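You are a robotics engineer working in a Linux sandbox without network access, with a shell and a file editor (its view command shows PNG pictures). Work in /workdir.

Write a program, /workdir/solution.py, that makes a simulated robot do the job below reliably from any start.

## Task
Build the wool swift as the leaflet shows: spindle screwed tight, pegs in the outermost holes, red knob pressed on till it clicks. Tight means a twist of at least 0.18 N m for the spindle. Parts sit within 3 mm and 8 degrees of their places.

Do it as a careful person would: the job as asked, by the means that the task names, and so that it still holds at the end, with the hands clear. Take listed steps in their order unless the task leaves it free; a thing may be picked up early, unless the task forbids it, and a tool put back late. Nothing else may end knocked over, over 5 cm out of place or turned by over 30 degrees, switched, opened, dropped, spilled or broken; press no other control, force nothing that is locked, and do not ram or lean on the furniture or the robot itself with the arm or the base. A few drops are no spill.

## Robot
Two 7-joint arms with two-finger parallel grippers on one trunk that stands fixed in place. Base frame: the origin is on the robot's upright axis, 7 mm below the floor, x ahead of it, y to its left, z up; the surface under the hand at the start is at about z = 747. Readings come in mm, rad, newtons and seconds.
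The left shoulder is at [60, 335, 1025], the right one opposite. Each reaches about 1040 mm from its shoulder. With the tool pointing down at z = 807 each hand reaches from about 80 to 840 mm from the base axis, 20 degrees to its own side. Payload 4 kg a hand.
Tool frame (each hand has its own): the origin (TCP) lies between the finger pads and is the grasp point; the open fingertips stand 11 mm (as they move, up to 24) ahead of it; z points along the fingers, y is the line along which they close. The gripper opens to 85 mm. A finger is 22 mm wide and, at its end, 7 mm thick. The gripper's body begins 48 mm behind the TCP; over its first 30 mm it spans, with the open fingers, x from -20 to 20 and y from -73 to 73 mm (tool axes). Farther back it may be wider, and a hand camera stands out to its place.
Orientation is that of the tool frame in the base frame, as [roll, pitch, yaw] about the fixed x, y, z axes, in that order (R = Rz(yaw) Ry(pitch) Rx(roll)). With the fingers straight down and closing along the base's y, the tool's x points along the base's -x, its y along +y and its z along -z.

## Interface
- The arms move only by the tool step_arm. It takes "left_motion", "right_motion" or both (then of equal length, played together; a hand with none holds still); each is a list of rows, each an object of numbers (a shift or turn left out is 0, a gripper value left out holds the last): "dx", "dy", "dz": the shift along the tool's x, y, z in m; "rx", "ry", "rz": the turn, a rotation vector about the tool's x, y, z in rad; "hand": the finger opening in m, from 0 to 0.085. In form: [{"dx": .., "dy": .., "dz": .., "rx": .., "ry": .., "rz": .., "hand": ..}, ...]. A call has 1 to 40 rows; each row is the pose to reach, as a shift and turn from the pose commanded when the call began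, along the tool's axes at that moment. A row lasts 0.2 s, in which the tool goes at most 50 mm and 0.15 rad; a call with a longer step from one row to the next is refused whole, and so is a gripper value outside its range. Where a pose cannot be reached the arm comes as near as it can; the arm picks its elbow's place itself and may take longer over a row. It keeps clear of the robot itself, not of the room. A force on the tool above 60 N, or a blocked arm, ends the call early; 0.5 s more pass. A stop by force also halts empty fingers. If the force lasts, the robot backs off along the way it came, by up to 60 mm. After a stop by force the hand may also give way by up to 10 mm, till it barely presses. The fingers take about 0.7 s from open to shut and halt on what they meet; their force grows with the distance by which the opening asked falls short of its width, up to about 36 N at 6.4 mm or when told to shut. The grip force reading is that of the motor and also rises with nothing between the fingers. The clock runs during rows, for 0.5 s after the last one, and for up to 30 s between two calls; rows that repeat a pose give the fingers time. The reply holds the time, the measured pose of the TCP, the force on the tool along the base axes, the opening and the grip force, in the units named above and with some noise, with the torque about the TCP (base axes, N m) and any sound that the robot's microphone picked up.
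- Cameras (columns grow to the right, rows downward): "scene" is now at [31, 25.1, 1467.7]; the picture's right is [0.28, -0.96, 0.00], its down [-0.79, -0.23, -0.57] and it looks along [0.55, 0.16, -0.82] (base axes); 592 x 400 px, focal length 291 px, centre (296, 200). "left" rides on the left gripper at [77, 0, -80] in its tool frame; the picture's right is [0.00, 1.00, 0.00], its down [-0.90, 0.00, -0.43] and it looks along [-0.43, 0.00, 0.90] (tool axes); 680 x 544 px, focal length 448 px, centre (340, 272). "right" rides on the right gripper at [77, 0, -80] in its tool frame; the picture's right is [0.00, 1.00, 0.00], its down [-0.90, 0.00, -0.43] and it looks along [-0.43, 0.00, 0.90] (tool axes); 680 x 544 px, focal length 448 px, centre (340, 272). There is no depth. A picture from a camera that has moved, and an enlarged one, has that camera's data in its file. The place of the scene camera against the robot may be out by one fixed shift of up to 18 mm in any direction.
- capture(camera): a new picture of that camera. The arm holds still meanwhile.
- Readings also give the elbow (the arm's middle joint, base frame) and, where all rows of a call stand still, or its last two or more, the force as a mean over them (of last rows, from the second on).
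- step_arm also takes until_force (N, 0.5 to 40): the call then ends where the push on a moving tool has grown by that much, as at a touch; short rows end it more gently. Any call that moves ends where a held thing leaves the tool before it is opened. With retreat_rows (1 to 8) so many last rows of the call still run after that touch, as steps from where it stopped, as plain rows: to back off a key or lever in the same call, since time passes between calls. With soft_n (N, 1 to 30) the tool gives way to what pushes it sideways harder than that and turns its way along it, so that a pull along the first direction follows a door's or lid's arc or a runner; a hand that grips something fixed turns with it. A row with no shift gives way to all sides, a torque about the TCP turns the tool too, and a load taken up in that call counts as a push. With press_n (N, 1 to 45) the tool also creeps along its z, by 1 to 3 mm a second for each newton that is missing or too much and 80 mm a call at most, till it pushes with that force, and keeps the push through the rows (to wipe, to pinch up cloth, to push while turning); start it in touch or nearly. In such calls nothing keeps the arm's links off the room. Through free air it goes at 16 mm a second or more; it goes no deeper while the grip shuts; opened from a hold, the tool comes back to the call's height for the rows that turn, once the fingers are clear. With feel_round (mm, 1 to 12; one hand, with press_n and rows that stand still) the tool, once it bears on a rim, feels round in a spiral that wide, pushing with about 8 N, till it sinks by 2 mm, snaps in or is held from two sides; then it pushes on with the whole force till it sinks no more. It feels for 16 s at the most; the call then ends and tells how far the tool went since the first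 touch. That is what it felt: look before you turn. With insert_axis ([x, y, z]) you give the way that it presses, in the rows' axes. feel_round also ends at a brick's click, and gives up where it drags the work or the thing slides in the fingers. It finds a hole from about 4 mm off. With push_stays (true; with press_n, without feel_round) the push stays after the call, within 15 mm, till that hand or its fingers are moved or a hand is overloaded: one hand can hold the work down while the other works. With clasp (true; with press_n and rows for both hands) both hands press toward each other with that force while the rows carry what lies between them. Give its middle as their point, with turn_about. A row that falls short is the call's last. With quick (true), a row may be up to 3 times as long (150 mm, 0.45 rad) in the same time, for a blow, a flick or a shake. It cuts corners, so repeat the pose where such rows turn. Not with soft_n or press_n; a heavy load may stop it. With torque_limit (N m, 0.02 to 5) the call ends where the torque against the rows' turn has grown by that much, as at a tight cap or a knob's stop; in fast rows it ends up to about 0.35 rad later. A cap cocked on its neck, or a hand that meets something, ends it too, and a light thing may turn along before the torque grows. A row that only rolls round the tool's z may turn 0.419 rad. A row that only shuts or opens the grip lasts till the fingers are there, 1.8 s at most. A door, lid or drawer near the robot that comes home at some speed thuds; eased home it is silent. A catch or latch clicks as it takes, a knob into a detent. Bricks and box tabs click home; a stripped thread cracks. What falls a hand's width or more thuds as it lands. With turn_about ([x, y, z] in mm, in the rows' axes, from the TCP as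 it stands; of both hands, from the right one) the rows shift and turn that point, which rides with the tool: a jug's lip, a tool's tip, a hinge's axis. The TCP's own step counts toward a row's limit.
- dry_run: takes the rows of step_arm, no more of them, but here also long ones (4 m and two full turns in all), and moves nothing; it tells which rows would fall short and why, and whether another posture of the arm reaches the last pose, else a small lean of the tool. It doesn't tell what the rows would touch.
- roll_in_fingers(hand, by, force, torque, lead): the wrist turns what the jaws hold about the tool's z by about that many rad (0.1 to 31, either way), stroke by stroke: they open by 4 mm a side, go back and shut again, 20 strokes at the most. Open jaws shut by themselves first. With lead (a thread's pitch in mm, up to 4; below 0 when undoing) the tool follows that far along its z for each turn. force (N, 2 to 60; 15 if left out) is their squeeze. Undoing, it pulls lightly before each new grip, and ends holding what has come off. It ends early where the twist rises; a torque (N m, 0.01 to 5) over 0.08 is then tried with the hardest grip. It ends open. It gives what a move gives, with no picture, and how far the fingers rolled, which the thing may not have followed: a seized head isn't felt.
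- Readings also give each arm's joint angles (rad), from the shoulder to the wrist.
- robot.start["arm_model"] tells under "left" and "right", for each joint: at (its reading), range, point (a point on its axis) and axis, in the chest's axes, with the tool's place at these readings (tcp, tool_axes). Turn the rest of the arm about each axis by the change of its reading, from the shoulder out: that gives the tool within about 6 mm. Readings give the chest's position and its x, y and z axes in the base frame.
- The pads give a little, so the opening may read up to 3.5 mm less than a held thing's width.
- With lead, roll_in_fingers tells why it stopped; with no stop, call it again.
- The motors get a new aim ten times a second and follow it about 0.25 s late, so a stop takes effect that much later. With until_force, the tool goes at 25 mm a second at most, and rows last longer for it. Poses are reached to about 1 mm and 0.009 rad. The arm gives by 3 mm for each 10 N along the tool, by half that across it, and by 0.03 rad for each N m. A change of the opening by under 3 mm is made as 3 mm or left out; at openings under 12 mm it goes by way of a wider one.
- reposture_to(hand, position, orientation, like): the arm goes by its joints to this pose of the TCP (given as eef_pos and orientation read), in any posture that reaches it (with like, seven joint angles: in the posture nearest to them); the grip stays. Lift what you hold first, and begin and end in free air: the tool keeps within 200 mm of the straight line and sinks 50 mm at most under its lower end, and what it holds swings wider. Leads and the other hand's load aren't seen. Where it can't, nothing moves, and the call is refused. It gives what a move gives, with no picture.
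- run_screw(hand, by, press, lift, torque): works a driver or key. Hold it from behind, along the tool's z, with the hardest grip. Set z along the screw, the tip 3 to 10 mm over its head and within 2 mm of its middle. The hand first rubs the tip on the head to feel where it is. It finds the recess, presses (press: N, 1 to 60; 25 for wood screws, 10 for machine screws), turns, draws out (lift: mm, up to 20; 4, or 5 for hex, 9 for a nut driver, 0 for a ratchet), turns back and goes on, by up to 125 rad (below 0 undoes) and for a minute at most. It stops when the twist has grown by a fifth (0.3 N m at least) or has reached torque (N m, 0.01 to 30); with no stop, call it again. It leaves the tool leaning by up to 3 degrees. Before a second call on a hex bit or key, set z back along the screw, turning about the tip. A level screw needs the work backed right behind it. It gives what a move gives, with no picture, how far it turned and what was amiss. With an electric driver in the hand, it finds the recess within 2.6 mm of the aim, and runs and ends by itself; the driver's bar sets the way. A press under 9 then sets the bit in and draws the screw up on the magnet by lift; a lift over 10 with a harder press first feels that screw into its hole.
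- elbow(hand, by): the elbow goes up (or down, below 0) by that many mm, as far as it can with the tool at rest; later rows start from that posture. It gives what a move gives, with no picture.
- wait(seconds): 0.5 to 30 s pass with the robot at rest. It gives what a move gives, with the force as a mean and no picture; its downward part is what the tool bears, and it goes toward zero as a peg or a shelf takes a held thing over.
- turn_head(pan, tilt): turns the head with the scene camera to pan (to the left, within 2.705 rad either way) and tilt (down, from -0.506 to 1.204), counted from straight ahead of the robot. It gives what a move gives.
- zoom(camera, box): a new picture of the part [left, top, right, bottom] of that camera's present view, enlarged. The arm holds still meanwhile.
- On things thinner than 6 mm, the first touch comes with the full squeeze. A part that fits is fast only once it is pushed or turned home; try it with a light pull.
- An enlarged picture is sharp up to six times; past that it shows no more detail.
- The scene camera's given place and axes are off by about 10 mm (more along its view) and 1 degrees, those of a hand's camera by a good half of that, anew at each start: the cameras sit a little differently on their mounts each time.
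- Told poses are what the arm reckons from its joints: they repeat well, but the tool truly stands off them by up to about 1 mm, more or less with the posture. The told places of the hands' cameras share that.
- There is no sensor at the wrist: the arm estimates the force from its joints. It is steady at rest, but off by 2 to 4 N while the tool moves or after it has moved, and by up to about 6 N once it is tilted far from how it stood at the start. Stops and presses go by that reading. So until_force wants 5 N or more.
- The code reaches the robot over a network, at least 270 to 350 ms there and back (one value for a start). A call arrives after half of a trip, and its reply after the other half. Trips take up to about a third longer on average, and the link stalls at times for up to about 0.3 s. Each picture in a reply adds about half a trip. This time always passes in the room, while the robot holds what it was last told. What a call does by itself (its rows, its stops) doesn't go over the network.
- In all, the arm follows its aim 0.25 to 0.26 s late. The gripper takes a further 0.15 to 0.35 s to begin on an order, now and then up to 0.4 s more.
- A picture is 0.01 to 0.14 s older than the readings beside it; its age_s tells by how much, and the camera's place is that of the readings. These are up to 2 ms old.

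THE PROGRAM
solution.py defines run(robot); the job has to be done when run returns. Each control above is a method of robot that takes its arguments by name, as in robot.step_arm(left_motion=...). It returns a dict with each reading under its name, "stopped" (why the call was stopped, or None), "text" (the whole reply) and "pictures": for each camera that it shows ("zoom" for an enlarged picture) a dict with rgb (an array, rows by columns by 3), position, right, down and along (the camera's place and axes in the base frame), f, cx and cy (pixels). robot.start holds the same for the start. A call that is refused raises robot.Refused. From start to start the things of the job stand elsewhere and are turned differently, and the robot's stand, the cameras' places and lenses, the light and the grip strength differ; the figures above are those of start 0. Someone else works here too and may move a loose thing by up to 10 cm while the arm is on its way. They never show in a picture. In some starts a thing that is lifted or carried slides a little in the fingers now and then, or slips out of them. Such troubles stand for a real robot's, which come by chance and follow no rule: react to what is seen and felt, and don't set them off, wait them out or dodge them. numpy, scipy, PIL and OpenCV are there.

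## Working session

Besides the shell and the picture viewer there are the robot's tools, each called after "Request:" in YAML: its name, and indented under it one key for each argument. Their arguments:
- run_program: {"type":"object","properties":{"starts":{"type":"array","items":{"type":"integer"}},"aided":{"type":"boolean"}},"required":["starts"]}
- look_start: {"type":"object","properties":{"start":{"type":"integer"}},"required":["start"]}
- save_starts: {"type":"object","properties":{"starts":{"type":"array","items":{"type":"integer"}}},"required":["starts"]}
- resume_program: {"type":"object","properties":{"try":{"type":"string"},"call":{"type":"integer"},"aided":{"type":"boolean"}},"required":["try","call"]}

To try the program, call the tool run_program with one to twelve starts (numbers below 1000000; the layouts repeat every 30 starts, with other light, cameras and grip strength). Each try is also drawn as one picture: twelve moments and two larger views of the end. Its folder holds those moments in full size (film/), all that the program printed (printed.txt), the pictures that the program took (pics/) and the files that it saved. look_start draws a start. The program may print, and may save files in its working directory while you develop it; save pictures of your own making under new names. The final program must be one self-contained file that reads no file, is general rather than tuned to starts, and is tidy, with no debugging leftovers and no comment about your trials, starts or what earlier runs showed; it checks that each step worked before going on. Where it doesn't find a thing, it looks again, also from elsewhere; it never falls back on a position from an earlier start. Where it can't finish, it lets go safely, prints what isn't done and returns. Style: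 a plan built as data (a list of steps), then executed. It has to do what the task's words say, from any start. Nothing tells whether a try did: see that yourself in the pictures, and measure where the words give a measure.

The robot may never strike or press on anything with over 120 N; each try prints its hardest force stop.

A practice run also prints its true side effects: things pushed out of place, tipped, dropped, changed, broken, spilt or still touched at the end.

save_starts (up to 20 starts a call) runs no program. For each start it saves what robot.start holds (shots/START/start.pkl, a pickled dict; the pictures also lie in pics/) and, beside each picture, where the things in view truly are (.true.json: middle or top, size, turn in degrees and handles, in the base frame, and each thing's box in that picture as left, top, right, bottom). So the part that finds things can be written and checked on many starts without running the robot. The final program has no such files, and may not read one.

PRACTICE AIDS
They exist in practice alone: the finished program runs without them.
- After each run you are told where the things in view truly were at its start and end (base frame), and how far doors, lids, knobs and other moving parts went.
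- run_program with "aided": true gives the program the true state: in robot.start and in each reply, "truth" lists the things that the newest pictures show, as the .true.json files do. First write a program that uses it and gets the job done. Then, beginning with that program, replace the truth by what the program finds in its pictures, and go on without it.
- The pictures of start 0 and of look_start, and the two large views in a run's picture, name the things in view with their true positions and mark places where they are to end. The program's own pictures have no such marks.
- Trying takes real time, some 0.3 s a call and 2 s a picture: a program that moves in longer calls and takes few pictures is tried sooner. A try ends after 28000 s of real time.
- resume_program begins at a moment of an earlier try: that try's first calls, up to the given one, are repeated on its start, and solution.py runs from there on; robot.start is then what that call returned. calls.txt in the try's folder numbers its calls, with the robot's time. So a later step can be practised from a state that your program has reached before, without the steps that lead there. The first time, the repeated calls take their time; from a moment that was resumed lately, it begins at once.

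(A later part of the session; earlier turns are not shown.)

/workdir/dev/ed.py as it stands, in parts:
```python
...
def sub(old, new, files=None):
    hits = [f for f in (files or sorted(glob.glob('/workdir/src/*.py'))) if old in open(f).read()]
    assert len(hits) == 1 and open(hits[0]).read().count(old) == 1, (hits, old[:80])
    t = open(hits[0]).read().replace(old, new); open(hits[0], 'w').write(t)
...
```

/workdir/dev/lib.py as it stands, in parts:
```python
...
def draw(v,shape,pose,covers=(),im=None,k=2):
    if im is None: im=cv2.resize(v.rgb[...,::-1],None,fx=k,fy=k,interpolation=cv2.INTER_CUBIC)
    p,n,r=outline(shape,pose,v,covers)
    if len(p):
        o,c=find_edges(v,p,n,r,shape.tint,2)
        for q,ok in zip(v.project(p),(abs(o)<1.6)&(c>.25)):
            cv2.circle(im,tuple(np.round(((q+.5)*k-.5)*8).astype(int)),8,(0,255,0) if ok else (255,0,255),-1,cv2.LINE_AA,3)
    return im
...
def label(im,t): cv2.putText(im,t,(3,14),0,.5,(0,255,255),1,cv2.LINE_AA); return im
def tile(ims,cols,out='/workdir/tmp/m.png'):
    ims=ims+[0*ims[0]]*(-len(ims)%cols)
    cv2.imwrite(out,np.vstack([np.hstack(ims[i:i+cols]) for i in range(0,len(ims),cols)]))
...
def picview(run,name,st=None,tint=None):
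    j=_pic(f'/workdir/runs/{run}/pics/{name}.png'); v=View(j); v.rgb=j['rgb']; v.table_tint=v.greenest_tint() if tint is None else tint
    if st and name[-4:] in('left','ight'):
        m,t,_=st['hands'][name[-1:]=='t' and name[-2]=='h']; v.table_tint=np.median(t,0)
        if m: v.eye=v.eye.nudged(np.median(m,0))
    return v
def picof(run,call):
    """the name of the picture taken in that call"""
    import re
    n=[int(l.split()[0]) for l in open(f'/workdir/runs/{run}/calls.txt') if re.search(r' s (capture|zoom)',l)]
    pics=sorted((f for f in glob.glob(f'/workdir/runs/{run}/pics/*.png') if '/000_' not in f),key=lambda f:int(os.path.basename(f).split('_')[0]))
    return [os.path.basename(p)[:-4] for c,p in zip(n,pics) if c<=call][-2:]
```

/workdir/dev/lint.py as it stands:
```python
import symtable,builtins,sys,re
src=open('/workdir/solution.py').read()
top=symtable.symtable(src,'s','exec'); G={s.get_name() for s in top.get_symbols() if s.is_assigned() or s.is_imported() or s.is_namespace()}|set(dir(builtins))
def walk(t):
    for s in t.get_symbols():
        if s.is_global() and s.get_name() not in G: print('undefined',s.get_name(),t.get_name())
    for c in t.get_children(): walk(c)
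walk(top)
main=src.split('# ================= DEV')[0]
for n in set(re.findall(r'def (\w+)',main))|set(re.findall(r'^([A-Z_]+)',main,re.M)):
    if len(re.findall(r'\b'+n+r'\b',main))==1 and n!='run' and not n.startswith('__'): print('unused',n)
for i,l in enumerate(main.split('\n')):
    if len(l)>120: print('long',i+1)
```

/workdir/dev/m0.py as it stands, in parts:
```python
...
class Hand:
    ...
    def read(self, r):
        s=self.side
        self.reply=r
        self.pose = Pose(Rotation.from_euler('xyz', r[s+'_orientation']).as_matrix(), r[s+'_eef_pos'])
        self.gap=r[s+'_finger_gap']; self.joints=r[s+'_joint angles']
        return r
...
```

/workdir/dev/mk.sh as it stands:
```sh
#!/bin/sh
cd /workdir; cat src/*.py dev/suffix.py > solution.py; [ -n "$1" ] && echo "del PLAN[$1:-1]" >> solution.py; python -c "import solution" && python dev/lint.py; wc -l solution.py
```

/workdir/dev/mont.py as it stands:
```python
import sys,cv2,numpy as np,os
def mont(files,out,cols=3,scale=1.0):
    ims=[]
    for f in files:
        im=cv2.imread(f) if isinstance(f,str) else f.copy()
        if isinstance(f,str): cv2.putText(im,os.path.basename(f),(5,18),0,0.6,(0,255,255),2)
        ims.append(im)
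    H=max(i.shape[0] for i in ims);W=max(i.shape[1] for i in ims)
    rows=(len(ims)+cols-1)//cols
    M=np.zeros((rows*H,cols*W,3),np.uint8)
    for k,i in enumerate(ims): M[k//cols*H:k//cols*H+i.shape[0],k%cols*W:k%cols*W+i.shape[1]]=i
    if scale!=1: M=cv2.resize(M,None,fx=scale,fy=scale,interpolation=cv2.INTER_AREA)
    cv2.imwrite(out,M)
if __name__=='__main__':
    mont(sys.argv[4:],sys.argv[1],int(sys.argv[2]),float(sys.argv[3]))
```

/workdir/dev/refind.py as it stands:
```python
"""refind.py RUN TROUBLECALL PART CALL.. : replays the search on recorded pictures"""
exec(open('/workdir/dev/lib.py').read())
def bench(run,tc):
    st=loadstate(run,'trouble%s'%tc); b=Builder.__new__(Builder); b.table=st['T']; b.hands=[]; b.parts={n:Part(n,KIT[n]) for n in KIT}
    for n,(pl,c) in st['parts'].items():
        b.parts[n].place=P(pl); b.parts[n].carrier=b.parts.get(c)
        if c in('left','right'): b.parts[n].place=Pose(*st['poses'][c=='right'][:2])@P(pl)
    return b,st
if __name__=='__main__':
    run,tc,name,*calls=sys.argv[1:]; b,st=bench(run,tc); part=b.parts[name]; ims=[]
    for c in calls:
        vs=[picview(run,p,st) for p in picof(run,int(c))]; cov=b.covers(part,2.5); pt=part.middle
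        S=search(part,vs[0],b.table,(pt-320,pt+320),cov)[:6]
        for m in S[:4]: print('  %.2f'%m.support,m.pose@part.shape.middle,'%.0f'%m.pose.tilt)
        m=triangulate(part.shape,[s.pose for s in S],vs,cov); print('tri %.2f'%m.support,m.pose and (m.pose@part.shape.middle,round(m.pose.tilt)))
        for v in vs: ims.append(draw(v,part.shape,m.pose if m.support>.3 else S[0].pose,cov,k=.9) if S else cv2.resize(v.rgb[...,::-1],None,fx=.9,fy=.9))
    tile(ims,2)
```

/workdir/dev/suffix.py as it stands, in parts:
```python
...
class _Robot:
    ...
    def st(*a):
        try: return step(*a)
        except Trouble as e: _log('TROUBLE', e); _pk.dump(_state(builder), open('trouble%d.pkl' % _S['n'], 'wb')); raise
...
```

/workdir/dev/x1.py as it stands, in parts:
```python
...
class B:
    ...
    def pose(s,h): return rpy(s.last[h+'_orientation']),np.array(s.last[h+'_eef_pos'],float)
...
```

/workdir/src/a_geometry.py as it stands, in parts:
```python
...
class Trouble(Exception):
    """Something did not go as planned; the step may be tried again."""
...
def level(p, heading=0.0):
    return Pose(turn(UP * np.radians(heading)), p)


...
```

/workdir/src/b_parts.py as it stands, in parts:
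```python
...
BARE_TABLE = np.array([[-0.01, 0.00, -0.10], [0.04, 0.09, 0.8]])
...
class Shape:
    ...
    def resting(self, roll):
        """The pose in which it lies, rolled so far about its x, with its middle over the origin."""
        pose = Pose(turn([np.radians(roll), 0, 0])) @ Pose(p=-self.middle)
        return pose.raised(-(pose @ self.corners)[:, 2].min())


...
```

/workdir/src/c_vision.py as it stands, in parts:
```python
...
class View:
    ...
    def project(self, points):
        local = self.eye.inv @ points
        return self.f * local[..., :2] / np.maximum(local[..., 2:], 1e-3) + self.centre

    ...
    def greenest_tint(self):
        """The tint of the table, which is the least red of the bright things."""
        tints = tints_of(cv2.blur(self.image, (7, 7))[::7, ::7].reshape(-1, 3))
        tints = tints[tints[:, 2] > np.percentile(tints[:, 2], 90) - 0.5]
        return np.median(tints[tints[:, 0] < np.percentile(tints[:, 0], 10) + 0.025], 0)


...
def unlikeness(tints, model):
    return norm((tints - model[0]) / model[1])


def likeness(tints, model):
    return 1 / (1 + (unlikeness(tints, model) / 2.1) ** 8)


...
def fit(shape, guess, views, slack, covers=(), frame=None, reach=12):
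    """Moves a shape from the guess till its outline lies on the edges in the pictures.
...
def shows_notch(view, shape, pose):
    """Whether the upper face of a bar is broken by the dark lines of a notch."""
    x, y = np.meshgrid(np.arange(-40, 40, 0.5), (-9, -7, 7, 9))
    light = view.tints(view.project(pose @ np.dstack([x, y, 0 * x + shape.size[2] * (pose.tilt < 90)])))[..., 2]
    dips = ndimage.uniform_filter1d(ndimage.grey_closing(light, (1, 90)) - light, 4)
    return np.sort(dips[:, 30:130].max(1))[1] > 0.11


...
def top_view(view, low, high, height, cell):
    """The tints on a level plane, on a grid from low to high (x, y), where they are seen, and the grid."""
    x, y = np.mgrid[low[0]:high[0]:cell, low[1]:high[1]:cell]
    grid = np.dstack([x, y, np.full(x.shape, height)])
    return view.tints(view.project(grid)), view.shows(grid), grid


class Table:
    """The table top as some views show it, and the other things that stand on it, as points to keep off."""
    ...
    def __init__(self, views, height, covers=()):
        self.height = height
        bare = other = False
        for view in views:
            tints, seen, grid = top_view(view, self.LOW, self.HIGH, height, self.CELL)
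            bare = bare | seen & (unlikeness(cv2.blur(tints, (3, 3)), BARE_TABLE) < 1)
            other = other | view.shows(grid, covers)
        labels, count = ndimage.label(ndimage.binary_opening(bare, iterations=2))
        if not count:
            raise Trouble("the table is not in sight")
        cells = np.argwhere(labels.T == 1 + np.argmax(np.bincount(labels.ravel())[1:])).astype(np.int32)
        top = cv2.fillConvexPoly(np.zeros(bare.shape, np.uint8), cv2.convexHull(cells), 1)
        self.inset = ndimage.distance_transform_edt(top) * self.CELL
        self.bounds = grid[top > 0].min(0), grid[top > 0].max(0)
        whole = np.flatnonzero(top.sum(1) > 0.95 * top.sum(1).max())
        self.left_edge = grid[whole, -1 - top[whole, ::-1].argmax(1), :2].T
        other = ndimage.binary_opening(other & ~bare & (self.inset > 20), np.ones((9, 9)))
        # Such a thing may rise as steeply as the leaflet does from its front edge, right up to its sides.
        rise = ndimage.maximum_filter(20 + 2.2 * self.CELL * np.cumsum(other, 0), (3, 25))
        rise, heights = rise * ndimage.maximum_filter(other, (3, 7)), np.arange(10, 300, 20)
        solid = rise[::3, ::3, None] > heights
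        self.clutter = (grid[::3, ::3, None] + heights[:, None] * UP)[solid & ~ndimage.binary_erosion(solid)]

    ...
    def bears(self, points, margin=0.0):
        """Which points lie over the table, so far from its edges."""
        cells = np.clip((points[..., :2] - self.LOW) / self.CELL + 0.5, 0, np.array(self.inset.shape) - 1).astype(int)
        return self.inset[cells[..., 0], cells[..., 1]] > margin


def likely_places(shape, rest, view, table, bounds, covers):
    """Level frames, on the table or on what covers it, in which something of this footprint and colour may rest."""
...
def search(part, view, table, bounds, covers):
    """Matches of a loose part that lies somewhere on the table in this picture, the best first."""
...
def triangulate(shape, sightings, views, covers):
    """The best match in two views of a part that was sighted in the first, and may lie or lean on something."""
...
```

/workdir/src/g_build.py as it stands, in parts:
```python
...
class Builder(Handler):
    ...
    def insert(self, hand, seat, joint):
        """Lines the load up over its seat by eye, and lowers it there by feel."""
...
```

```bash
cd /workdir && export OMP_NUM_THREADS=1 OPENBLAS_NUM_THREADS=1 && cat > tmp/q.py <<'E'
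exec(open('/workdir/dev/refind.py').read().split("if __name__")[0])
run='042_start37'; b,st=bench(run,85); part=b.parts['lower arm']; ims=[]
print([len(h[0]) for h in st['hands']])
for c,pt in ((30,(460,398,766)),(85,(550,380,747))):
    pt=np.array(pt,float)
    vs=[picview(run,p,st) for p in picof(run,int(c))]; cov=[]; print(picof(run,c))
    S=search(part,vs[0],b.table,(pt-320,pt+320),cov)[:6]
    for m in S[:4]: print('  %.2f'%m.support,m.pose@part.shape.middle,'%.0f'%m.pose.tilt, [shows_notch(v,part.shape,m.pose) for v in vs])
    m=triangulate(part.shape,[s.pose for s in S],vs,cov); print('tri %.2f'%m.support,m.pose and (m.pose@part.shape.middle,round(m.pose.tilt)))
    T=level((452,393,740),4)
    mm=fit(part.shape,T,vs,(3,3,3,1,1,2)); print('true',mm.support,mm.pose.p,[shows_notch(v,part.shape,mm.pose) for v in vs])
    for v in vs: ims.append(draw(v,part.shape,mm.pose,cov,k=.9))
tile(ims,2)
E
python tmp/q.py
```

```text
[7, 7]
['035_left', '037_left']
  0.42 [241.64 380.25 755.57] 0 [np.True_, np.True_]
  0.21 [247.96 273.93 753.9 ] 0 [np.True_, np.True_]
  0.09 [287.61 270.58 754.12] 0 [np.False_, np.False_]
  0.09 [408.03 260.63 754.92] 0 [np.False_, np.False_]
tri 0.44 (array([253.14, 380.97, 773.85]), 5)
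true 1.0 [451.89 393.77 739.93] [np.True_, np.True_]
['105_left', '107_left']
  0.17 [246.51 380.   760.42] 0 [np.False_, np.True_]
  0.14 [407.32 260.38 755.05] 0 [np.False_, np.False_]
  0.14 [536.74 248.65 753.45] 0 [np.False_, np.False_]
  0.12 [408.35 260.32 755.09] 0 [np.False_, np.False_]
tri 0.38 (array([243.88, 379.91, 758.  ]), 3)
true 0.9634831460674157 [451.64 393.44 740.08] [np.True_, np.True_]
```

View /workdir/tmp/m.png

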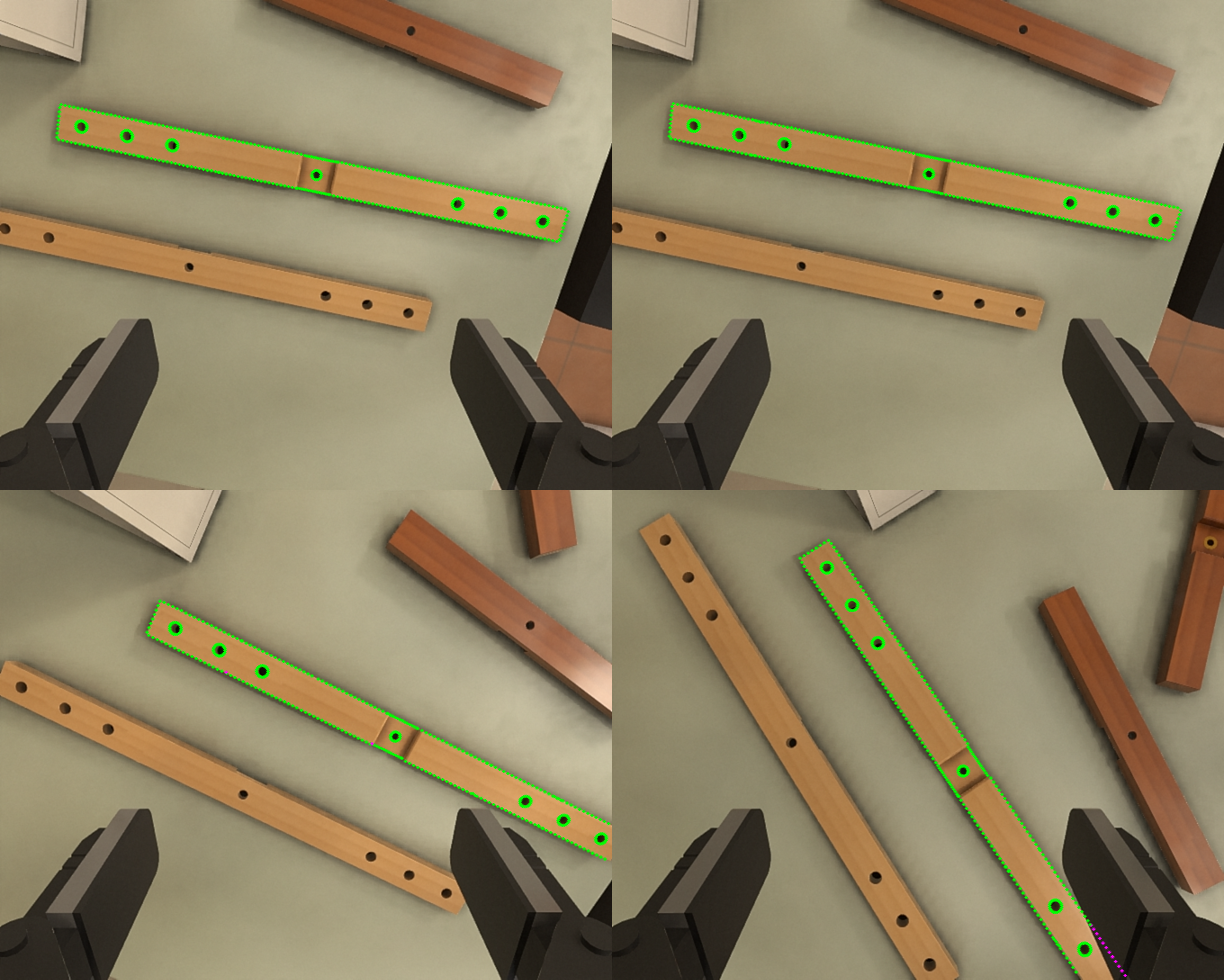

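```bash
cd /workdir && export OMP_NUM_THREADS=1 OPENBLAS_NUM_THREADS=1 && cat > tmp/q.py <<'E'
exec(open('/workdir/dev/refind.py').read().split("if __name__")[0])
run='042_start37'; b,st=bench(run,85); part=b.parts['lower arm']; ims=[]
print(np.array(st['hands'][0][1]))
for c,pt in ((30,(460,398,766)),(85,(550,380,747))):
    pt=np.array(pt,float)
    vs=[picview(run,p,st) for p in picof(run,int(c))]
    T=level((452,393,740),4)
    x,y=np.meshgrid(np.arange(-200,200,40.),(-8,8))
    t=vs[0].tints(vs[0].project(T@np.dstack([x,y,0*x+16]))); print(t[0].T)
    tints,seen,grid=top_view(vs[0],pt-320,pt+320,755,3.)
    like=np.where(seen,likeness(tints,part.shape.tint),.3)
    im=np.dstack([like*255,like*255,b.table.bears(grid)*155]).astype(np.uint8); ims.append(cv2.resize(im,None,fx=2,fy=2))
    print([p.p for p in likely_places(part.shape,part.shape.resting(0),vs[0],b.table,(pt-320,pt+320),[])])
tile(ims,2)
E
python tmp/q.py
```

```text
[[0.04 0.19 5.14]
 [0.04 0.18 5.14]
 [0.04 0.2  5.04]
 [0.04 0.2  5.01]
 [0.04 0.18 5.27]]
[[ 0.25  0.26  0.25  0.27  0.27  0.27  0.27  0.27  0.27  0.27]
 [ 0.24  0.25  0.26  0.29  0.31  0.28  0.31  0.32  0.29  0.31]
 [-0.11 -0.1  -0.12 -0.19 -0.22 -0.24 -0.24 -0.24 -0.22 -0.23]]
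[array([239., 384., 747.]), array([290., 270., 747.]), array([368., 264., 747.]), array([329., 267., 747.]), array([410., 261., 747.])]
[[ 0.26  0.25  0.25  0.26  0.26  0.27  0.27  0.28  0.27  0.28]
 [ 0.28  0.26  0.27  0.27  0.29  0.27  0.3   0.31  0.3   0.31]
 [-0.12 -0.08 -0.09 -0.13 -0.16 -0.21 -0.2  -0.21 -0.18 -0.2 ]]
[array([230., 387., 747.]), array([371., 264., 747.]), array([344., 267., 747.]), array([515., 249., 747.]), array([428., 258., 747.])]
```

View /workdir/tmp/m.png

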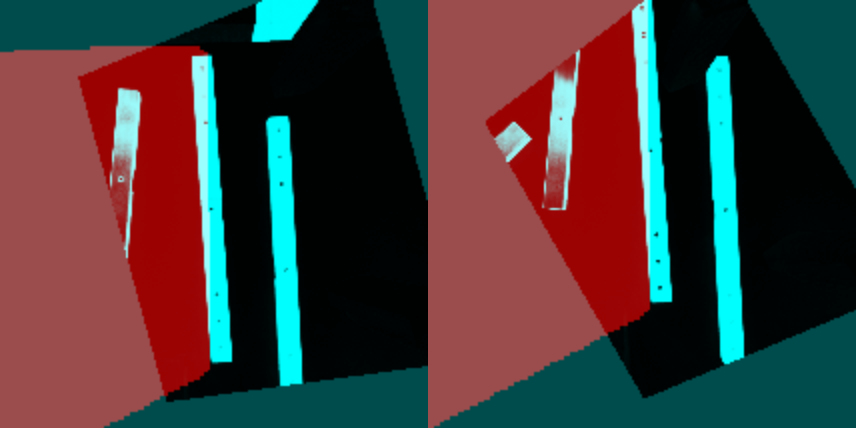

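```bash
cd /workdir && export OMP_NUM_THREADS=1 OPENBLAS_NUM_THREADS=1 && cat > tmp/q.py <<'E'
exec(open('/workdir/dev/lib.py').read())
seen_={}
for d in sorted(glob.glob('runs/0[2-4]*_start*')):
    z=sorted(glob.glob(d+'/pics/*_zoom.png'),key=lambda f:int(os.path.basename(f).split('_')[0]))[:5]
    if len(z)==5 and os.path.exists(d+'/trace.txt'): seen_[int(d.split('start')[1].split('_')[0])]=(os.path.basename(d),z)
def hull(bare,close):
    op=ndimage.binary_opening(bare, iterations=2)
    labels,count=ndimage.label(ndimage.binary_dilation(op,iterations=close) if close else op)
    labels=labels*op
    cells=np.argwhere(labels.T==1+np.argmax(np.bincount(labels.ravel())[1:])).astype(np.int32)
    return cv2.fillConvexPoly(np.zeros(bare.shape,np.uint8),cv2.convexHull(cells),1)
ims=[]
for s,(run,z) in sorted(seen_.items()):
    vs=[picview(run,os.path.basename(f)[:-4]) for f in z]
    for v in vs: v.table_tint=vs[0].greenest_tint()
    bare=False
    for v in vs:
        tints,seen,grid=top_view(v,Table.LOW,Table.HIGH,747,5.); bare=bare|seen&(unlikeness(cv2.blur(tints,(3,3)),BARE_TABLE)<1)
    a,b=hull(bare,0),hull(bare,6)
    f=lambda t:np.r_[grid[t>0].min(0)[:2],grid[t>0].max(0)[:2]].astype(int)
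    if (a!=b).sum()>50:
        print(run,f(a),f(b),(a!=b).sum()); ims.append(label(np.dstack([a*120,bare*200,b*120]).astype(np.uint8),run))
print(len(seen_)); tile(ims[:9],3)
E
python tmp/q.py
```

```text
037_start21 [ 185 -805 1000  520] [ 185 -815 1000  520] 612
041_start35 [ 260 -610 1010  695] [ 260 -610 1010  695] 54
041_start36 [ 260 -655 1045  680] [ 260 -660 1045  680] 1428
042_start37 [ 210 -540  955  390] [ 195 -540  955  755] 12211
46
```

View /workdir/tmp/m.png

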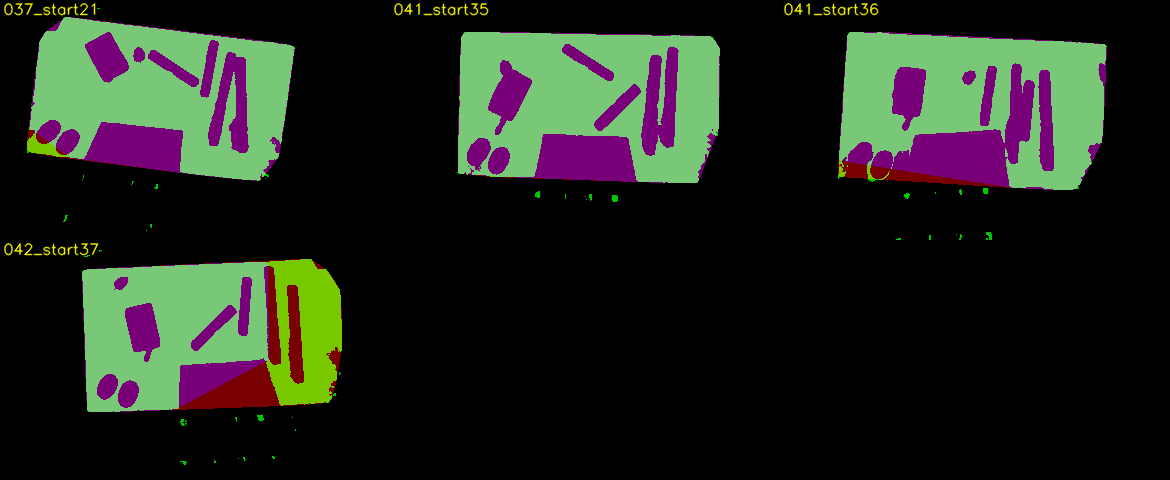

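```bash
cd /workdir && cat dev/ed.py && cat > tmp/e.py <<'E'
import sys; sys.path.insert(0,'/workdir/dev'); from ed import *
sub('''        labels, count = ndimage.label(ndimage.binary_opening(bare, iterations=2))
        if not count:
            raise Trouble("the table is not in sight")
''','''        # Patches that only a bar lies between belong together.
        patches = ndimage.binary_opening(bare, iterations=2)
        labels = patches * ndimage.label(ndimage.binary_dilation(patches, iterations=6))[0]
        if not labels.any():
            raise Trouble("the table is not in sight")
''')
E
python tmp/e.py && sh dev/mk.sh
```

```text
import glob
def sub(old, new, files=None):
    hits = [f for f in (files or sorted(glob.glob('/workdir/src/*.py'))) if old in open(f).read()]
    assert len(hits) == 1 and open(hits[0]).read().count(old) == 1, (hits, old[:80])
    t = open(hits[0]).read().replace(old, new); open(hits[0], 'w').write(t)
def redef(name, new, files=None):
    """replace a whole def (function or method) by name; Class.name to tell apart"""
    import ast
    hits = []
    for f in files or sorted(glob.glob('/workdir/src/*.py')):
        tree = ast.parse(open(f).read())
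        for top in tree.body:
            for n in [top] + (top.body if isinstance(top, ast.ClassDef) else []):
                if isinstance(n, (ast.FunctionDef, ast.ClassDef)) and name in (n.name, getattr(top, 'name', '') + '.' + n.name):
                    hits.append((f, min([n.lineno] + [d.lineno for d in n.decorator_list]), n.end_lineno))
    assert len(hits) == 1, (name, hits)
    f, a, b = hits[0]; L = open(f).read().split('\n')
    if new: L[a - 1:b] = new.strip('\n').split('\n')
    else:
        del L[a - 1:b]
        while a >= 2 and L[a - 2] == '': del L[a - 2]; a -= 1
    open(f, 'w').write('\n'.join(L))
1899 solution.py
```

Request:
run_program:
  starts: [60,61,62,63,64,65,66,67,68,69,70,71]
  aided: true

```text
start 60: the program ran to its end; ended at 4155 s after 1686 calls; force stops 0; side effects: none; picture: runs/043_start60/film.png
truly, at the start (base frame, mm): swift base middle [426.0, 121.0, 752.0], turned 22.0 degrees; cross foot middle [515.0, 279.0, 752.0], turned 9.0 degrees; thick washer middle [484.0, -199.0, 768.0], turned 151.0 degrees; swift arm middle [542.0, 575.0, 751.0], turned 4.0 degrees; swift arm middle [497.0, 512.0, 751.0], turned 5.0 degrees; skein peg middle [446.0, -104.0, 805.0], turned 151.0 degrees; skein peg middle [490.0, -128.0, 805.0], turned 151.0 degrees; skein peg middle [533.0, -152.0, 805.0], turned 151.0 degrees; skein peg middle [577.0, -177.0, 805.0], turned 151.0 degrees; spindle middle [591.0, 14.0, 762.0], turned 101.0 degrees; red knob middle [543.0, -232.0, 774.0], turned -119.0 degrees; drilled block middle [494.0, -171.0, 756.0], turned -119.0 degrees
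truly, at the end (base frame, mm): swift base middle [441.0, 176.0, 752.0], turned -1.0 degrees; cross foot middle [441.0, 176.0, 752.0], turned -90.0 degrees; swift arm middle [441.0, 176.0, 818.0], turned -46.0 degrees; swift arm middle [441.0, 176.0, 818.0], turned -136.0 degrees; skein peg middle [294.0, 327.0, 868.0], turned 134.0 degrees; skein peg middle [592.0, 322.0, 868.0], turned 45.0 degrees; skein peg middle [587.0, 25.0, 868.0], turned -46.0 degrees; spindle middle [441.0, 176.0, 793.0], turned 162.0 degrees; red knob middle [441.0, 176.0, 839.0], turned 14.0 degrees; drilled block middle [494.0, -172.0, 756.0], turned -119.0 degrees
cross the foot over the base: the foot is not seen in its place
put the lower arm on: the left hand was stopped: stopped in row 8 (left hand): the held thing left the tool; the commanded pose is now the measured one
put the lower arm on: the lower arm could not be taken where it lay
push peg 4 into an outermost hole: the peg 4 is not seen in its place
push peg 4 into an outermost hole: the peg 4 is nowhere to be seen
push peg 4 into an outermost hole: the peg 4 is nowhere to be seen
push peg 4 into an outermost hole: the peg 4 is nowhere to be seen
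push peg 4 into an outermost hole: the peg 4 is nowhere to be seen
push peg 4 into an outermost hole: the peg 4 is nowhere to be seen
push peg 4 into an outermost hole: the peg 4 is nowhere to be seen
push peg 4 into an outermost hole: the peg 4 is nowhere to be seen
Not done: push peg 4 into an outermost hole; press the knob on again if it has popped off; stand clear

start 61: the program ran to its end; ended at 1395 s after 523 calls; force stops 0; side effects: none; picture: runs/043_start61/film.png
truly, at the start (base frame, mm): swift base middle [574.0, -30.0, 753.0], turned 165.0 degrees; cross foot middle [679.0, 95.0, 753.0], turned 165.0 degrees; thick washer middle [540.0, -307.0, 768.0], turned 147.0 degrees; swift arm middle [810.0, 211.0, 752.0], turned 5.0 degrees; swift arm middle [673.0, 317.0, 752.0], turned 12.0 degrees; skein peg middle [508.0, -209.0, 806.0], turned 147.0 degrees; skein peg middle [550.0, -236.0, 806.0], turned 147.0 degrees; skein peg middle [592.0, -263.0, 806.0], turned 147.0 degrees; skein peg middle [634.0, -290.0, 806.0], turned 147.0 degrees; spindle middle [740.0, -361.0, 762.0], turned 85.0 degrees; red knob middle [596.0, -343.0, 775.0], turned -123.0 degrees; drilled block middle [552.0, -279.0, 757.0], turned -123.0 degrees
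truly, at the end (base frame, mm): swift base middle [532.0, 74.0, 753.0], turned -166.0 degrees; cross foot middle [532.0, 74.0, 753.0], turned 105.0 degrees; thick washer middle [532.0, 74.0, 806.0], turned -62.0 degrees; swift arm middle [532.0, 74.0, 819.0], turned 58.0 degrees; swift arm middle [532.0, 74.0, 819.0], turned -30.0 degrees; skein peg middle [714.0, -32.0, 869.0], turned -90.0 degrees; skein peg middle [642.0, 254.0, 869.0], turned -2.0 degrees; skein peg middle [350.0, 181.0, 869.0], turned 90.0 degrees; skein peg middle [423.0, -105.0, 869.0], turned 163.0 degrees; spindle middle [532.0, 74.0, 793.0], turned 172.0 degrees; red knob middle [532.0, 74.0, 839.0], turned -2.0 degrees; drilled block middle [552.0, -279.0, 757.0], turned -123.0 degrees
screw the spindle in tight: the right fingers did not close on the part
The swift is built.

start 62: the program ran to its end; ended at 1314 s after 490 calls; force stops 0; side effects: none; picture: runs/043_start62/film.png
truly, at the start (base frame, mm): swift base middle [556.0, 1.0, 748.0], turned 79.0 degrees; cross foot middle [450.0, 122.0, 748.0], turned -87.0 degrees; thick washer middle [514.0, -332.0, 764.0], turned 167.0 degrees; swift arm middle [674.0, 11.0, 747.0], turned 86.0 degrees; swift arm middle [696.0, 312.0, 747.0], turned -16.0 degrees; skein peg middle [450.0, -251.0, 801.0], turned 167.0 degrees; skein peg middle [499.0, -262.0, 801.0], turned 167.0 degrees; skein peg middle [548.0, -273.0, 801.0], turned 167.0 degrees; skein peg middle [597.0, -284.0, 801.0], turned 167.0 degrees; spindle middle [617.0, -467.0, 758.0], turned 120.0 degrees; red knob middle [579.0, -347.0, 770.0], turned -103.0 degrees; drilled block middle [516.0, -301.0, 752.0], turned -103.0 degrees
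truly, at the end (base frame, mm): swift base middle [454.0, 44.0, 749.0], turned -18.0 degrees; cross foot middle [454.0, 44.0, 748.0], turned -106.0 degrees; thick washer middle [454.0, 44.0, 802.0], turned -48.0 degrees; swift arm middle [454.0, 44.0, 814.0], turned -152.0 degrees; swift arm middle [454.0, 44.0, 814.0], turned 117.0 degrees; skein peg middle [640.0, 143.0, 864.0], turned -91.0 degrees; skein peg middle [358.0, 231.0, 864.0], turned -3.0 degrees; skein peg middle [269.0, -54.0, 864.0], turned 88.0 degrees; skein peg middle [551.0, -142.0, 864.0], turned 162.0 degrees; spindle middle [454.0, 44.0, 789.0], turned -23.0 degrees; red knob middle [454.0, 44.0, 835.0], turned 42.0 degrees; drilled block middle [515.0, -301.0, 752.0], turned -103.0 degrees; wool ball middle [778.0, -597.0, 769.0], turned -137.0 degrees; wool ball middle [829.0, -502.0, 769.0], turned 173.0 degrees
screw the spindle in tight: the foot is not where it was
The swift is built.

start 63: the program ran to its end; ended at 1230 s after 469 calls; force stops 0; side effects: none; picture: runs/043_start63/film.png
truly, at the start (base frame, mm): swift base middle [569.0, -25.0, 752.0], turned 41.0 degrees; cross foot middle [541.0, 115.0, 752.0], turned -169.0 degrees; thick washer middle [530.0, -379.0, 767.0], turned -168.0 degrees; swift arm middle [557.0, 295.0, 751.0], turned -2.0 degrees; swift arm middle [572.0, 402.0, 751.0], turned 13.0 degrees; skein peg middle [439.0, -332.0, 805.0], turned -168.0 degrees; skein peg middle [488.0, -322.0, 805.0], turned -168.0 degrees; skein peg middle [536.0, -311.0, 805.0], turned -168.0 degrees; skein peg middle [585.0, -301.0, 805.0], turned -168.0 degrees; spindle middle [684.0, -278.0, 762.0], turned 166.0 degrees; red knob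 middle [596.0, -365.0, 774.0], turned -78.0 degrees; drilled block middle [519.0, -351.0, 756.0], turned -78.0 degrees; leaflet middle [891.0, -68.0, 876.0], turned -81.0 degrees
truly, at the end (base frame, mm): swift base middle [516.0, -11.0, 752.0], turned -17.0 degrees; cross foot middle [516.0, -11.0, 752.0], turned 74.0 degrees; thick washer middle [516.0, -11.0, 805.0], turned -72.0 degrees; swift arm middle [516.0, -10.0, 818.0], turned 29.0 degrees; swift arm middle [516.0, -10.0, 818.0], turned 118.0 degrees; skein peg middle [700.0, 91.0, 868.0], turned -106.0 degrees; skein peg middle [419.0, 176.0, 868.0], turned -17.0 degrees; skein peg middle [332.0, -111.0, 868.0], turned 74.0 degrees; skein peg middle [614.0, -196.0, 868.0], turned -167.0 degrees; spindle middle [516.0, -11.0, 792.0], turned 32.0 degrees; red knob middle [516.0, -11.0, 838.0], turned 13.0 degrees; drilled block middle [519.0, -351.0, 756.0], turned -78.0 degrees
lay the base where there is room: the right hand was stopped: stopped in row 5 (right hand): the held thing left the tool; the commanded pose is now the measured one
The swift is built.

start 64: the program ran to its end; ended at 1238 s after 470 calls; force stops 0; side effects: none; picture: runs/043_start64/film.png
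truly, at the start (base frame, mm): swift base middle [638.0, -102.0, 741.0], turned 41.0 degrees; cross foot middle [491.0, -67.0, 741.0], turned -89.0 degrees; thick washer middle [585.0, -353.0, 757.0], turned 176.0 degrees; swift arm middle [643.0, 239.0, 740.0], turned 2.0 degrees; swift arm middle [634.0, 364.0, 740.0], turned 4.0 degrees; skein peg middle [509.0, -282.0, 794.0], turned 176.0 degrees; skein peg middle [559.0, -286.0, 794.0], turned 176.0 degrees; skein peg middle [609.0, -289.0, 794.0], turned 176.0 degrees; skein peg middle [659.0, -292.0, 794.0], turned 176.0 degrees; spindle middle [629.0, -495.0, 751.0], turned 5.0 degrees; red knob middle [652.0, -357.0, 763.0], turned -94.0 degrees; drilled block middle [582.0, -322.0, 745.0], turned -94.0 degrees; wool ball middle [844.0, -583.0, 762.0], turned -132.0 degrees; wool ball middle [887.0, -485.0, 762.0], turned 178.0 degrees
truly, at the end (base frame, mm): swift base middle [473.0, 18.0, 742.0], turned -17.0 degrees; cross foot middle [473.0, 18.0, 741.0], turned -106.0 degrees; thick washer middle [473.0, 18.0, 795.0], turned -48.0 degrees; swift arm middle [473.0, 18.0, 807.0], turned 29.0 degrees; swift arm middle [473.0, 18.0, 807.0], turned 118.0 degrees; skein peg middle [658.0, 118.0, 857.0], turned -92.0 degrees; skein peg middle [375.0, 203.0, 857.0], turned -2.0 degrees; skein peg middle [288.0, -83.0, 858.0], turned 88.0 degrees; skein peg middle [572.0, -167.0, 858.0], turned -166.0 degrees; spindle middle [473.0, 18.0, 782.0], turned 9.0 degrees; red knob middle [473.0, 18.0, 828.0], turned 42.0 degrees; drilled block middle [581.0, -322.0, 745.0], turned -94.0 degrees
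The swift is built.

start 65: the program ran to its end; ended at 1212 s after 470 calls; force stops 0; side effects: none; picture: runs/043_start65/film.png
truly, at the start (base frame, mm): swift base middle [393.0, 34.0, 757.0], turned 58.0 degrees; cross foot middle [611.0, 176.0, 757.0], turned 135.0 degrees; thick washer middle [546.0, -377.0, 773.0], turned 152.0 degrees; swift arm middle [594.0, 349.0, 756.0], turned -5.0 degrees; swift arm middle [555.0, 435.0, 756.0], turned -3.0 degrees; skein peg middle [505.0, -282.0, 810.0], turned 152.0 degrees; skein peg middle [550.0, -305.0, 810.0], turned 152.0 degrees; skein peg middle [594.0, -328.0, 810.0], turned 152.0 degrees; skein peg middle [638.0, -352.0, 810.0], turned 152.0 degrees; spindle middle [426.0, -365.0, 769.0], turned 119.0 degrees; red knob middle [605.0, -408.0, 779.0], turned -118.0 degrees; drilled block middle [555.0, -348.0, 761.0], turned -118.0 degrees; wool ball middle [814.0, -492.0, 778.0], turned -131.0 degrees; wool ball middle [855.0, -392.0, 778.0], turned 179.0 degrees
truly, at the end (base frame, mm): swift base middle [470.0, 30.0, 757.0], turned 75.0 degrees; cross foot middle [470.0, 30.0, 757.0], turned 164.0 degrees; thick washer middle [471.0, 29.0, 810.0], turned -44.0 degrees; swift arm middle [470.0, 30.0, 823.0], turned 30.0 degrees; swift arm middle [470.0, 30.0, 823.0], turned 120.0 degrees; skein peg middle [652.0, 135.0, 873.0], turned -89.0 degrees; skein peg middle [365.0, 210.0, 873.0], turned 1.0 degrees; skein peg middle [289.0, -76.0, 873.0], turned 91.0 degrees; skein peg middle [575.0, -152.0, 873.0], turned 165.0 degrees; spindle middle [470.0, 30.0, 798.0], turned 33.0 degrees; red knob middle [470.0, 30.0, 843.0], turned 30.0 degrees; drilled block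 middle [553.0, -349.0, 761.0], turned -117.0 degrees; wool ball middle [814.0, -492.0, 778.0], turned -131.0 degrees
The swift is built.

start 66: the program ran to its end; ended at 1254 s after 474 calls; force stops 0; side effects: none; picture: runs/043_start66/film.png
truly, at the start (base frame, mm): swift base middle [540.0, 87.0, 751.0], turned -9.0 degrees; cross foot middle [614.0, 274.0, 751.0], turned 174.0 degrees; thick washer middle [516.0, -324.0, 767.0], turned 172.0 degrees; swift arm middle [627.0, 217.0, 750.0], turned -3.0 degrees; swift arm middle [659.0, 372.0, 750.0], turned 1.0 degrees; skein peg middle [446.0, -249.0, 804.0], turned 172.0 degrees; skein peg middle [495.0, -256.0, 804.0], turned 172.0 degrees; skein peg middle [545.0, -263.0, 804.0], turned 172.0 degrees; skein peg middle [594.0, -269.0, 804.0], turned 172.0 degrees; spindle middle [456.0, -11.0, 761.0], turned 46.0 degrees; red knob middle [583.0, -333.0, 773.0], turned -98.0 degrees; drilled block middle [515.0, -294.0, 755.0], turned -98.0 degrees; leaflet middle [816.0, -58.0, 875.0], turned -87.0 degrees; wool ball middle [796.0, -513.0, 772.0], turned -133.0 degrees
truly, at the end (base frame, mm): swift base middle [470.0, 33.0, 752.0], turned -120.0 degrees; cross foot middle [470.0, 32.0, 751.0], turned 150.0 degrees; thick washer middle [471.0, 33.0, 805.0], turned -61.0 degrees; swift arm middle [471.0, 33.0, 817.0], turned 16.0 degrees; swift arm middle [470.0, 33.0, 817.0], turned 105.0 degrees; skein peg middle [672.0, 90.0, 867.0], turned -104.0 degrees; skein peg middle [415.0, 236.0, 867.0], turned 0.0 degrees; skein peg middle [268.0, -25.0, 867.0], turned 76.0 degrees; skein peg middle [526.0, -169.0, 867.0], turned 166.0 degrees; spindle middle [470.0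, 33.0, 792.0], turned 162.0 degrees; red knob middle [470.0, 33.0, 838.0], turned 30.0 degrees; drilled block middle [515.0, -295.0, 755.0], turned -98.0 degrees; wool ball middle [796.0, -513.0, 772.0], turned -133.0 degrees
The swift is built.

start 67: the program ran to its end; ended at 1253 s after 483 calls; force stops 0; side effects: none; picture: runs/043_start67/film.png
truly, at the start (base frame, mm): swift base middle [516.0, 101.0, 749.0], turned -46.0 degrees; cross foot middle [408.0, 258.0, 749.0], turned 175.0 degrees; thick washer middle [525.0, -275.0, 765.0], turned -167.0 degrees; swift arm middle [452.0, 393.0, 748.0], turned -176.0 degrees; swift arm middle [544.0, 506.0, 748.0], turned 3.0 degrees; skein peg middle [432.0, -230.0, 802.0], turned -167.0 degrees; skein peg middle [481.0, -219.0, 802.0], turned -167.0 degrees; skein peg middle [530.0, -208.0, 802.0], turned -167.0 degrees; skein peg middle [579.0, -197.0, 802.0], turned -167.0 degrees; spindle middle [297.0, -357.0, 759.0], turned 44.0 degrees; red knob middle [590.0, -261.0, 771.0], turned -77.0 degrees; drilled block middle [513.0, -247.0, 753.0], turned -77.0 degrees; wool ball middle [784.0, -412.0, 770.0], turned -128.0 degrees; wool ball middle [820.0, -311.0, 770.0], turned -178.0 degrees; leaflet middle [787.0, 150.0, 873.0], turned -86.0 degrees
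truly, at the end (base frame, mm): swift base middle [440.0, 76.0, 749.0], turned -16.0 degrees; cross foot middle [440.0, 76.0, 749.0], turned -105.0 degrees; thick washer middle [440.0, 76.0, 803.0], turned -49.0 degrees; swift arm middle [440.0, 76.0, 815.0], turned -61.0 degrees; swift arm middle [440.0, 76.0, 815.0], turned -150.0 degrees; skein peg middle [340.0, 260.0, 865.0], turned -1.0 degrees; skein peg middle [623.0, 180.0, 865.0], turned 30.0 degrees; skein peg middle [258.0, -28.0, 865.0], turned 90.0 degrees; skein peg middle [541.0, -108.0, 865.0], turned -131.0 degrees; spindle middle [440.0, 76.0, 790.0], turned -12.0 degrees; red knob middle [440.0, 76.0, 835.0], turned 58.0 degrees; drilled block middle [514.0, -247.0, 753.0], turned -77.0 degrees; wool ball middle [784.0, -412.0, 770.0], turned -128.0 degrees
lay the base where there is room: the left fingers did not close on the part
The swift is built.

start 68: the program ran to its end; ended at 1138 s after 447 calls; force stops 0; side effects: none; picture: runs/043_start68/film.png
truly, at the start (base frame, mm): swift base middle [485.0, -110.0, 747.0], turned 7.0 degrees; cross foot middle [438.0, 86.0, 747.0], turned 42.0 degrees; thick washer middle [523.0, -386.0, 762.0], turned -172.0 degrees; swift arm middle [628.0, 272.0, 746.0], turned 6.0 degrees; swift arm middle [548.0, 378.0, 746.0], turned -8.0 degrees; skein peg middle [434.0, -333.0, 800.0], turned -172.0 degrees; skein peg middle [484.0, -326.0, 800.0], turned -172.0 degrees; skein peg middle [533.0, -318.0, 800.0], turned -172.0 degrees; skein peg middle [583.0, -311.0, 800.0], turned -172.0 degrees; spindle middle [273.0, -163.0, 756.0], turned 130.0 degrees; red knob middle [589.0, -376.0, 769.0], turned -82.0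 degrees; drilled block middle [514.0, -357.0, 751.0], turned -82.0 degrees; leaflet middle [798.0, -134.0, 870.0], turned -91.0 degrees; wool ball middle [744.0, -551.0, 768.0], turned -133.0 degrees; wool ball middle [790.0, -453.0, 768.0], turned 177.0 degrees
truly, at the end (base frame, mm): swift base middle [454.0, -15.0, 747.0], turned 45.0 degrees; cross foot middle [454.0, -15.0, 747.0], turned -45.0 degrees; thick washer middle [455.0, -16.0, 800.0], turned -61.0 degrees; swift arm middle [455.0, -15.0, 813.0], turned 1.0 degrees; swift arm middle [455.0, -15.0, 813.0], turned 90.0 degrees; skein peg middle [665.0, -13.0, 863.0], turned -104.0 degrees; skein peg middle [455.0, 194.0, 863.0], turned -15.0 degrees; skein peg middle [244.0, -18.0, 863.0], turned 76.0 degrees; skein peg middle [455.0, -226.0, 863.0], turned -165.0 degrees; spindle middle [454.0, -15.0, 787.0], turned 166.0 degrees; red knob middle [454.0, -15.0, 833.0], turned 30.0 degrees; drilled block middle [513.0, -358.0, 751.0], turned -81.0 degrees; wool ball middle [744.0, -551.0, 768.0], turned -133.0 degrees; wool ball middle [790.0, -453.0, 768.0], turned 177.0 degrees
The swift is built.

start 69: the program ran to its end; ended at 1188 s after 451 calls; force stops 0; side effects: none; picture: runs/043_start69/film.png
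truly, at the start (base frame, mm): swift base middle [562.0, -221.0, 756.0], turned 3.0 degrees; cross foot middle [626.0, 106.0, 756.0], turned -123.0 degrees; thick washer middle [576.0, -381.0, 772.0], turned -175.0 degrees; swift arm middle [699.0, 310.0, 755.0], turned -4.0 degrees; swift arm middle [722.0, 401.0, 755.0], turned -10.0 degrees; skein peg middle [491.0, -323.0, 809.0], turned -175.0 degrees; skein peg middle [541.0, -318.0, 809.0], turned -175.0 degrees; skein peg middle [590.0, -314.0, 809.0], turned -175.0 degrees; skein peg middle [640.0, -310.0, 809.0], turned -175.0 degrees; spindle middle [690.0, -107.0, 766.0], turned 154.0 degrees; red knob middle [643.0, -375.0, 778.0], turned -85.0 degrees; drilled block middle [568.0, -351.0, 760.0], turned -85.0 degrees; leaflet middle [867.0, -29.0, 880.0], turned -88.0 degrees
truly, at the end (base frame, mm): swift base middle [502.0, -44.0, 757.0], turned -45.0 degrees; cross foot middle [502.0, -44.0, 756.0], turned -135.0 degrees; thick washer middle [502.0, -44.0, 810.0], turned -61.0 degrees; swift arm middle [502.0, -44.0, 822.0], turned 1.0 degrees; swift arm middle [502.0, -44.0, 822.0], turned 91.0 degrees; skein peg middle [712.0, -40.0, 872.0], turned -149.0 degrees; skein peg middle [500.0, 166.0, 872.0], turned 15.0 degrees; skein peg middle [292.0, -47.0, 872.0], turned 77.0 degrees; skein peg middle [504.0, -254.0, 872.0], turned -179.0 degrees; spindle middle [502.0, -44.0, 797.0], turned 157.0 degrees; red knob middle [502.0, -44.0, 843.0], turned 16.0 degrees; drilled block middle [568.0, -351.0, 760.0], turned -85.0 degrees
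The swift is built.

start 70: the program ran to its end; ended at 1181 s after 454 calls; force stops 0; side effects: none; picture: runs/043_start70/film.png
truly, at the start (base frame, mm): swift base middle [565.0, 125.0, 752.0], turned -142.0 degrees; cross foot middle [534.0, 296.0, 752.0], turned 29.0 degrees; thick washer middle [449.0, -172.0, 767.0], turned -155.0 degrees; swift arm middle [461.0, 425.0, 751.0], turned 12.0 degrees; swift arm middle [481.0, 536.0, 751.0], turned 15.0 degrees; skein peg middle [349.0, -147.0, 805.0], turned -155.0 degrees; skein peg middle [394.0, -126.0, 805.0], turned -155.0 degrees; skein peg middle [439.0, -104.0, 805.0], turned -155.0 degrees; skein peg middle [484.0, -83.0, 805.0], turned -155.0 degrees; spindle middle [641.0, -46.0, 761.0], turned -78.0 degrees; red knob middle [510.0, -143.0, 774.0], turned -65.0 degrees; drilled block middle [432.0, -147.0, 756.0], turned -65.0 degrees
truly, at the end (base frame, mm): swift base middle [377.0, 178.0, 752.0], turned -44.0 degrees; cross foot middle [377.0, 178.0, 752.0], turned 46.0 degrees; thick washer middle [377.0, 178.0, 805.0], turned -57.0 degrees; swift arm middle [377.0, 178.0, 818.0], turned 0.0 degrees; swift arm middle [377.0, 178.0, 818.0], turned -89.0 degrees; skein peg middle [167.0, 178.0, 868.0], turned 105.0 degrees; skein peg middle [375.0, 388.0, 868.0], turned 16.0 degrees; skein peg middle [587.0, 179.0, 868.0], turned -90.0 degrees; skein peg middle [380.0, -32.0, 868.0], turned -149.0 degrees; spindle middle [377.0, 178.0, 792.0], turned 147.0 degrees; red knob middle [377.0, 178.0, 838.0], turned 31.0 degrees
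The swift is built.

start 71: the program ran to its end; ended at 1198 s after 468 calls; force stops 0; side effects: none; picture: runs/043_start71/film.png
truly, at the start (base frame, mm): swift base middle [569.0, 11.0, 745.0], turned 158.0 degrees; cross foot middle [565.0, 136.0, 745.0], turned -177.0 degrees; thick washer middle [655.0, -320.0, 760.0], turned -175.0 degrees; swift arm middle [629.0, 290.0, 744.0], turned -2.0 degrees; swift arm middle [703.0, 367.0, 744.0], turned 0.0 degrees; skein peg middle [570.0, -262.0, 798.0], turned -175.0 degrees; skein peg middle [620.0, -258.0, 798.0], turned -175.0 degrees; skein peg middle [670.0, -254.0, 798.0], turned -175.0 degrees; skein peg middle [720.0, -250.0, 798.0], turned -175.0 degrees; spindle middle [454.0, -393.0, 755.0], turned -163.0 degrees; red knob middle [722.0, -315.0, 767.0], turned -85.0 degrees; drilled block middle [648.0, -291.0, 749.0], turned -85.0 degrees; wool ball middle [851.0, -538.0, 766.0], turned -132.0 degrees; wool ball middle [894.0, -440.0, 766.0], turned 178.0 degrees
truly, at the end (base frame, mm): swift base middle [475.0, 13.0, 745.0], turned 164.0 degrees; cross foot middle [475.0, 13.0, 745.0], turned 75.0 degrees; thick washer middle [475.0, 13.0, 798.0], turned -47.0 degrees; swift arm middle [475.0, 13.0, 811.0], turned 29.0 degrees; swift arm middle [475.0, 13.0, 811.0], turned 119.0 degrees; skein peg middle [659.0, 114.0, 861.0], turned -91.0 degrees; skein peg middle [375.0, 196.0, 861.0], turned -1.0 degrees; skein peg middle [291.0, -88.0, 861.0], turned 89.0 degrees; skein peg middle [576.0, -171.0, 861.0], turned -164.0 degrees; spindle middle [475.0, 13.0, 785.0], turned 115.0 degrees; red knob middle [475.0, 13.0, 831.0], turned 44.0 degrees; drilled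 block middle [647.0, -292.0, 749.0], turned -85.0 degrees
The swift is built.
```

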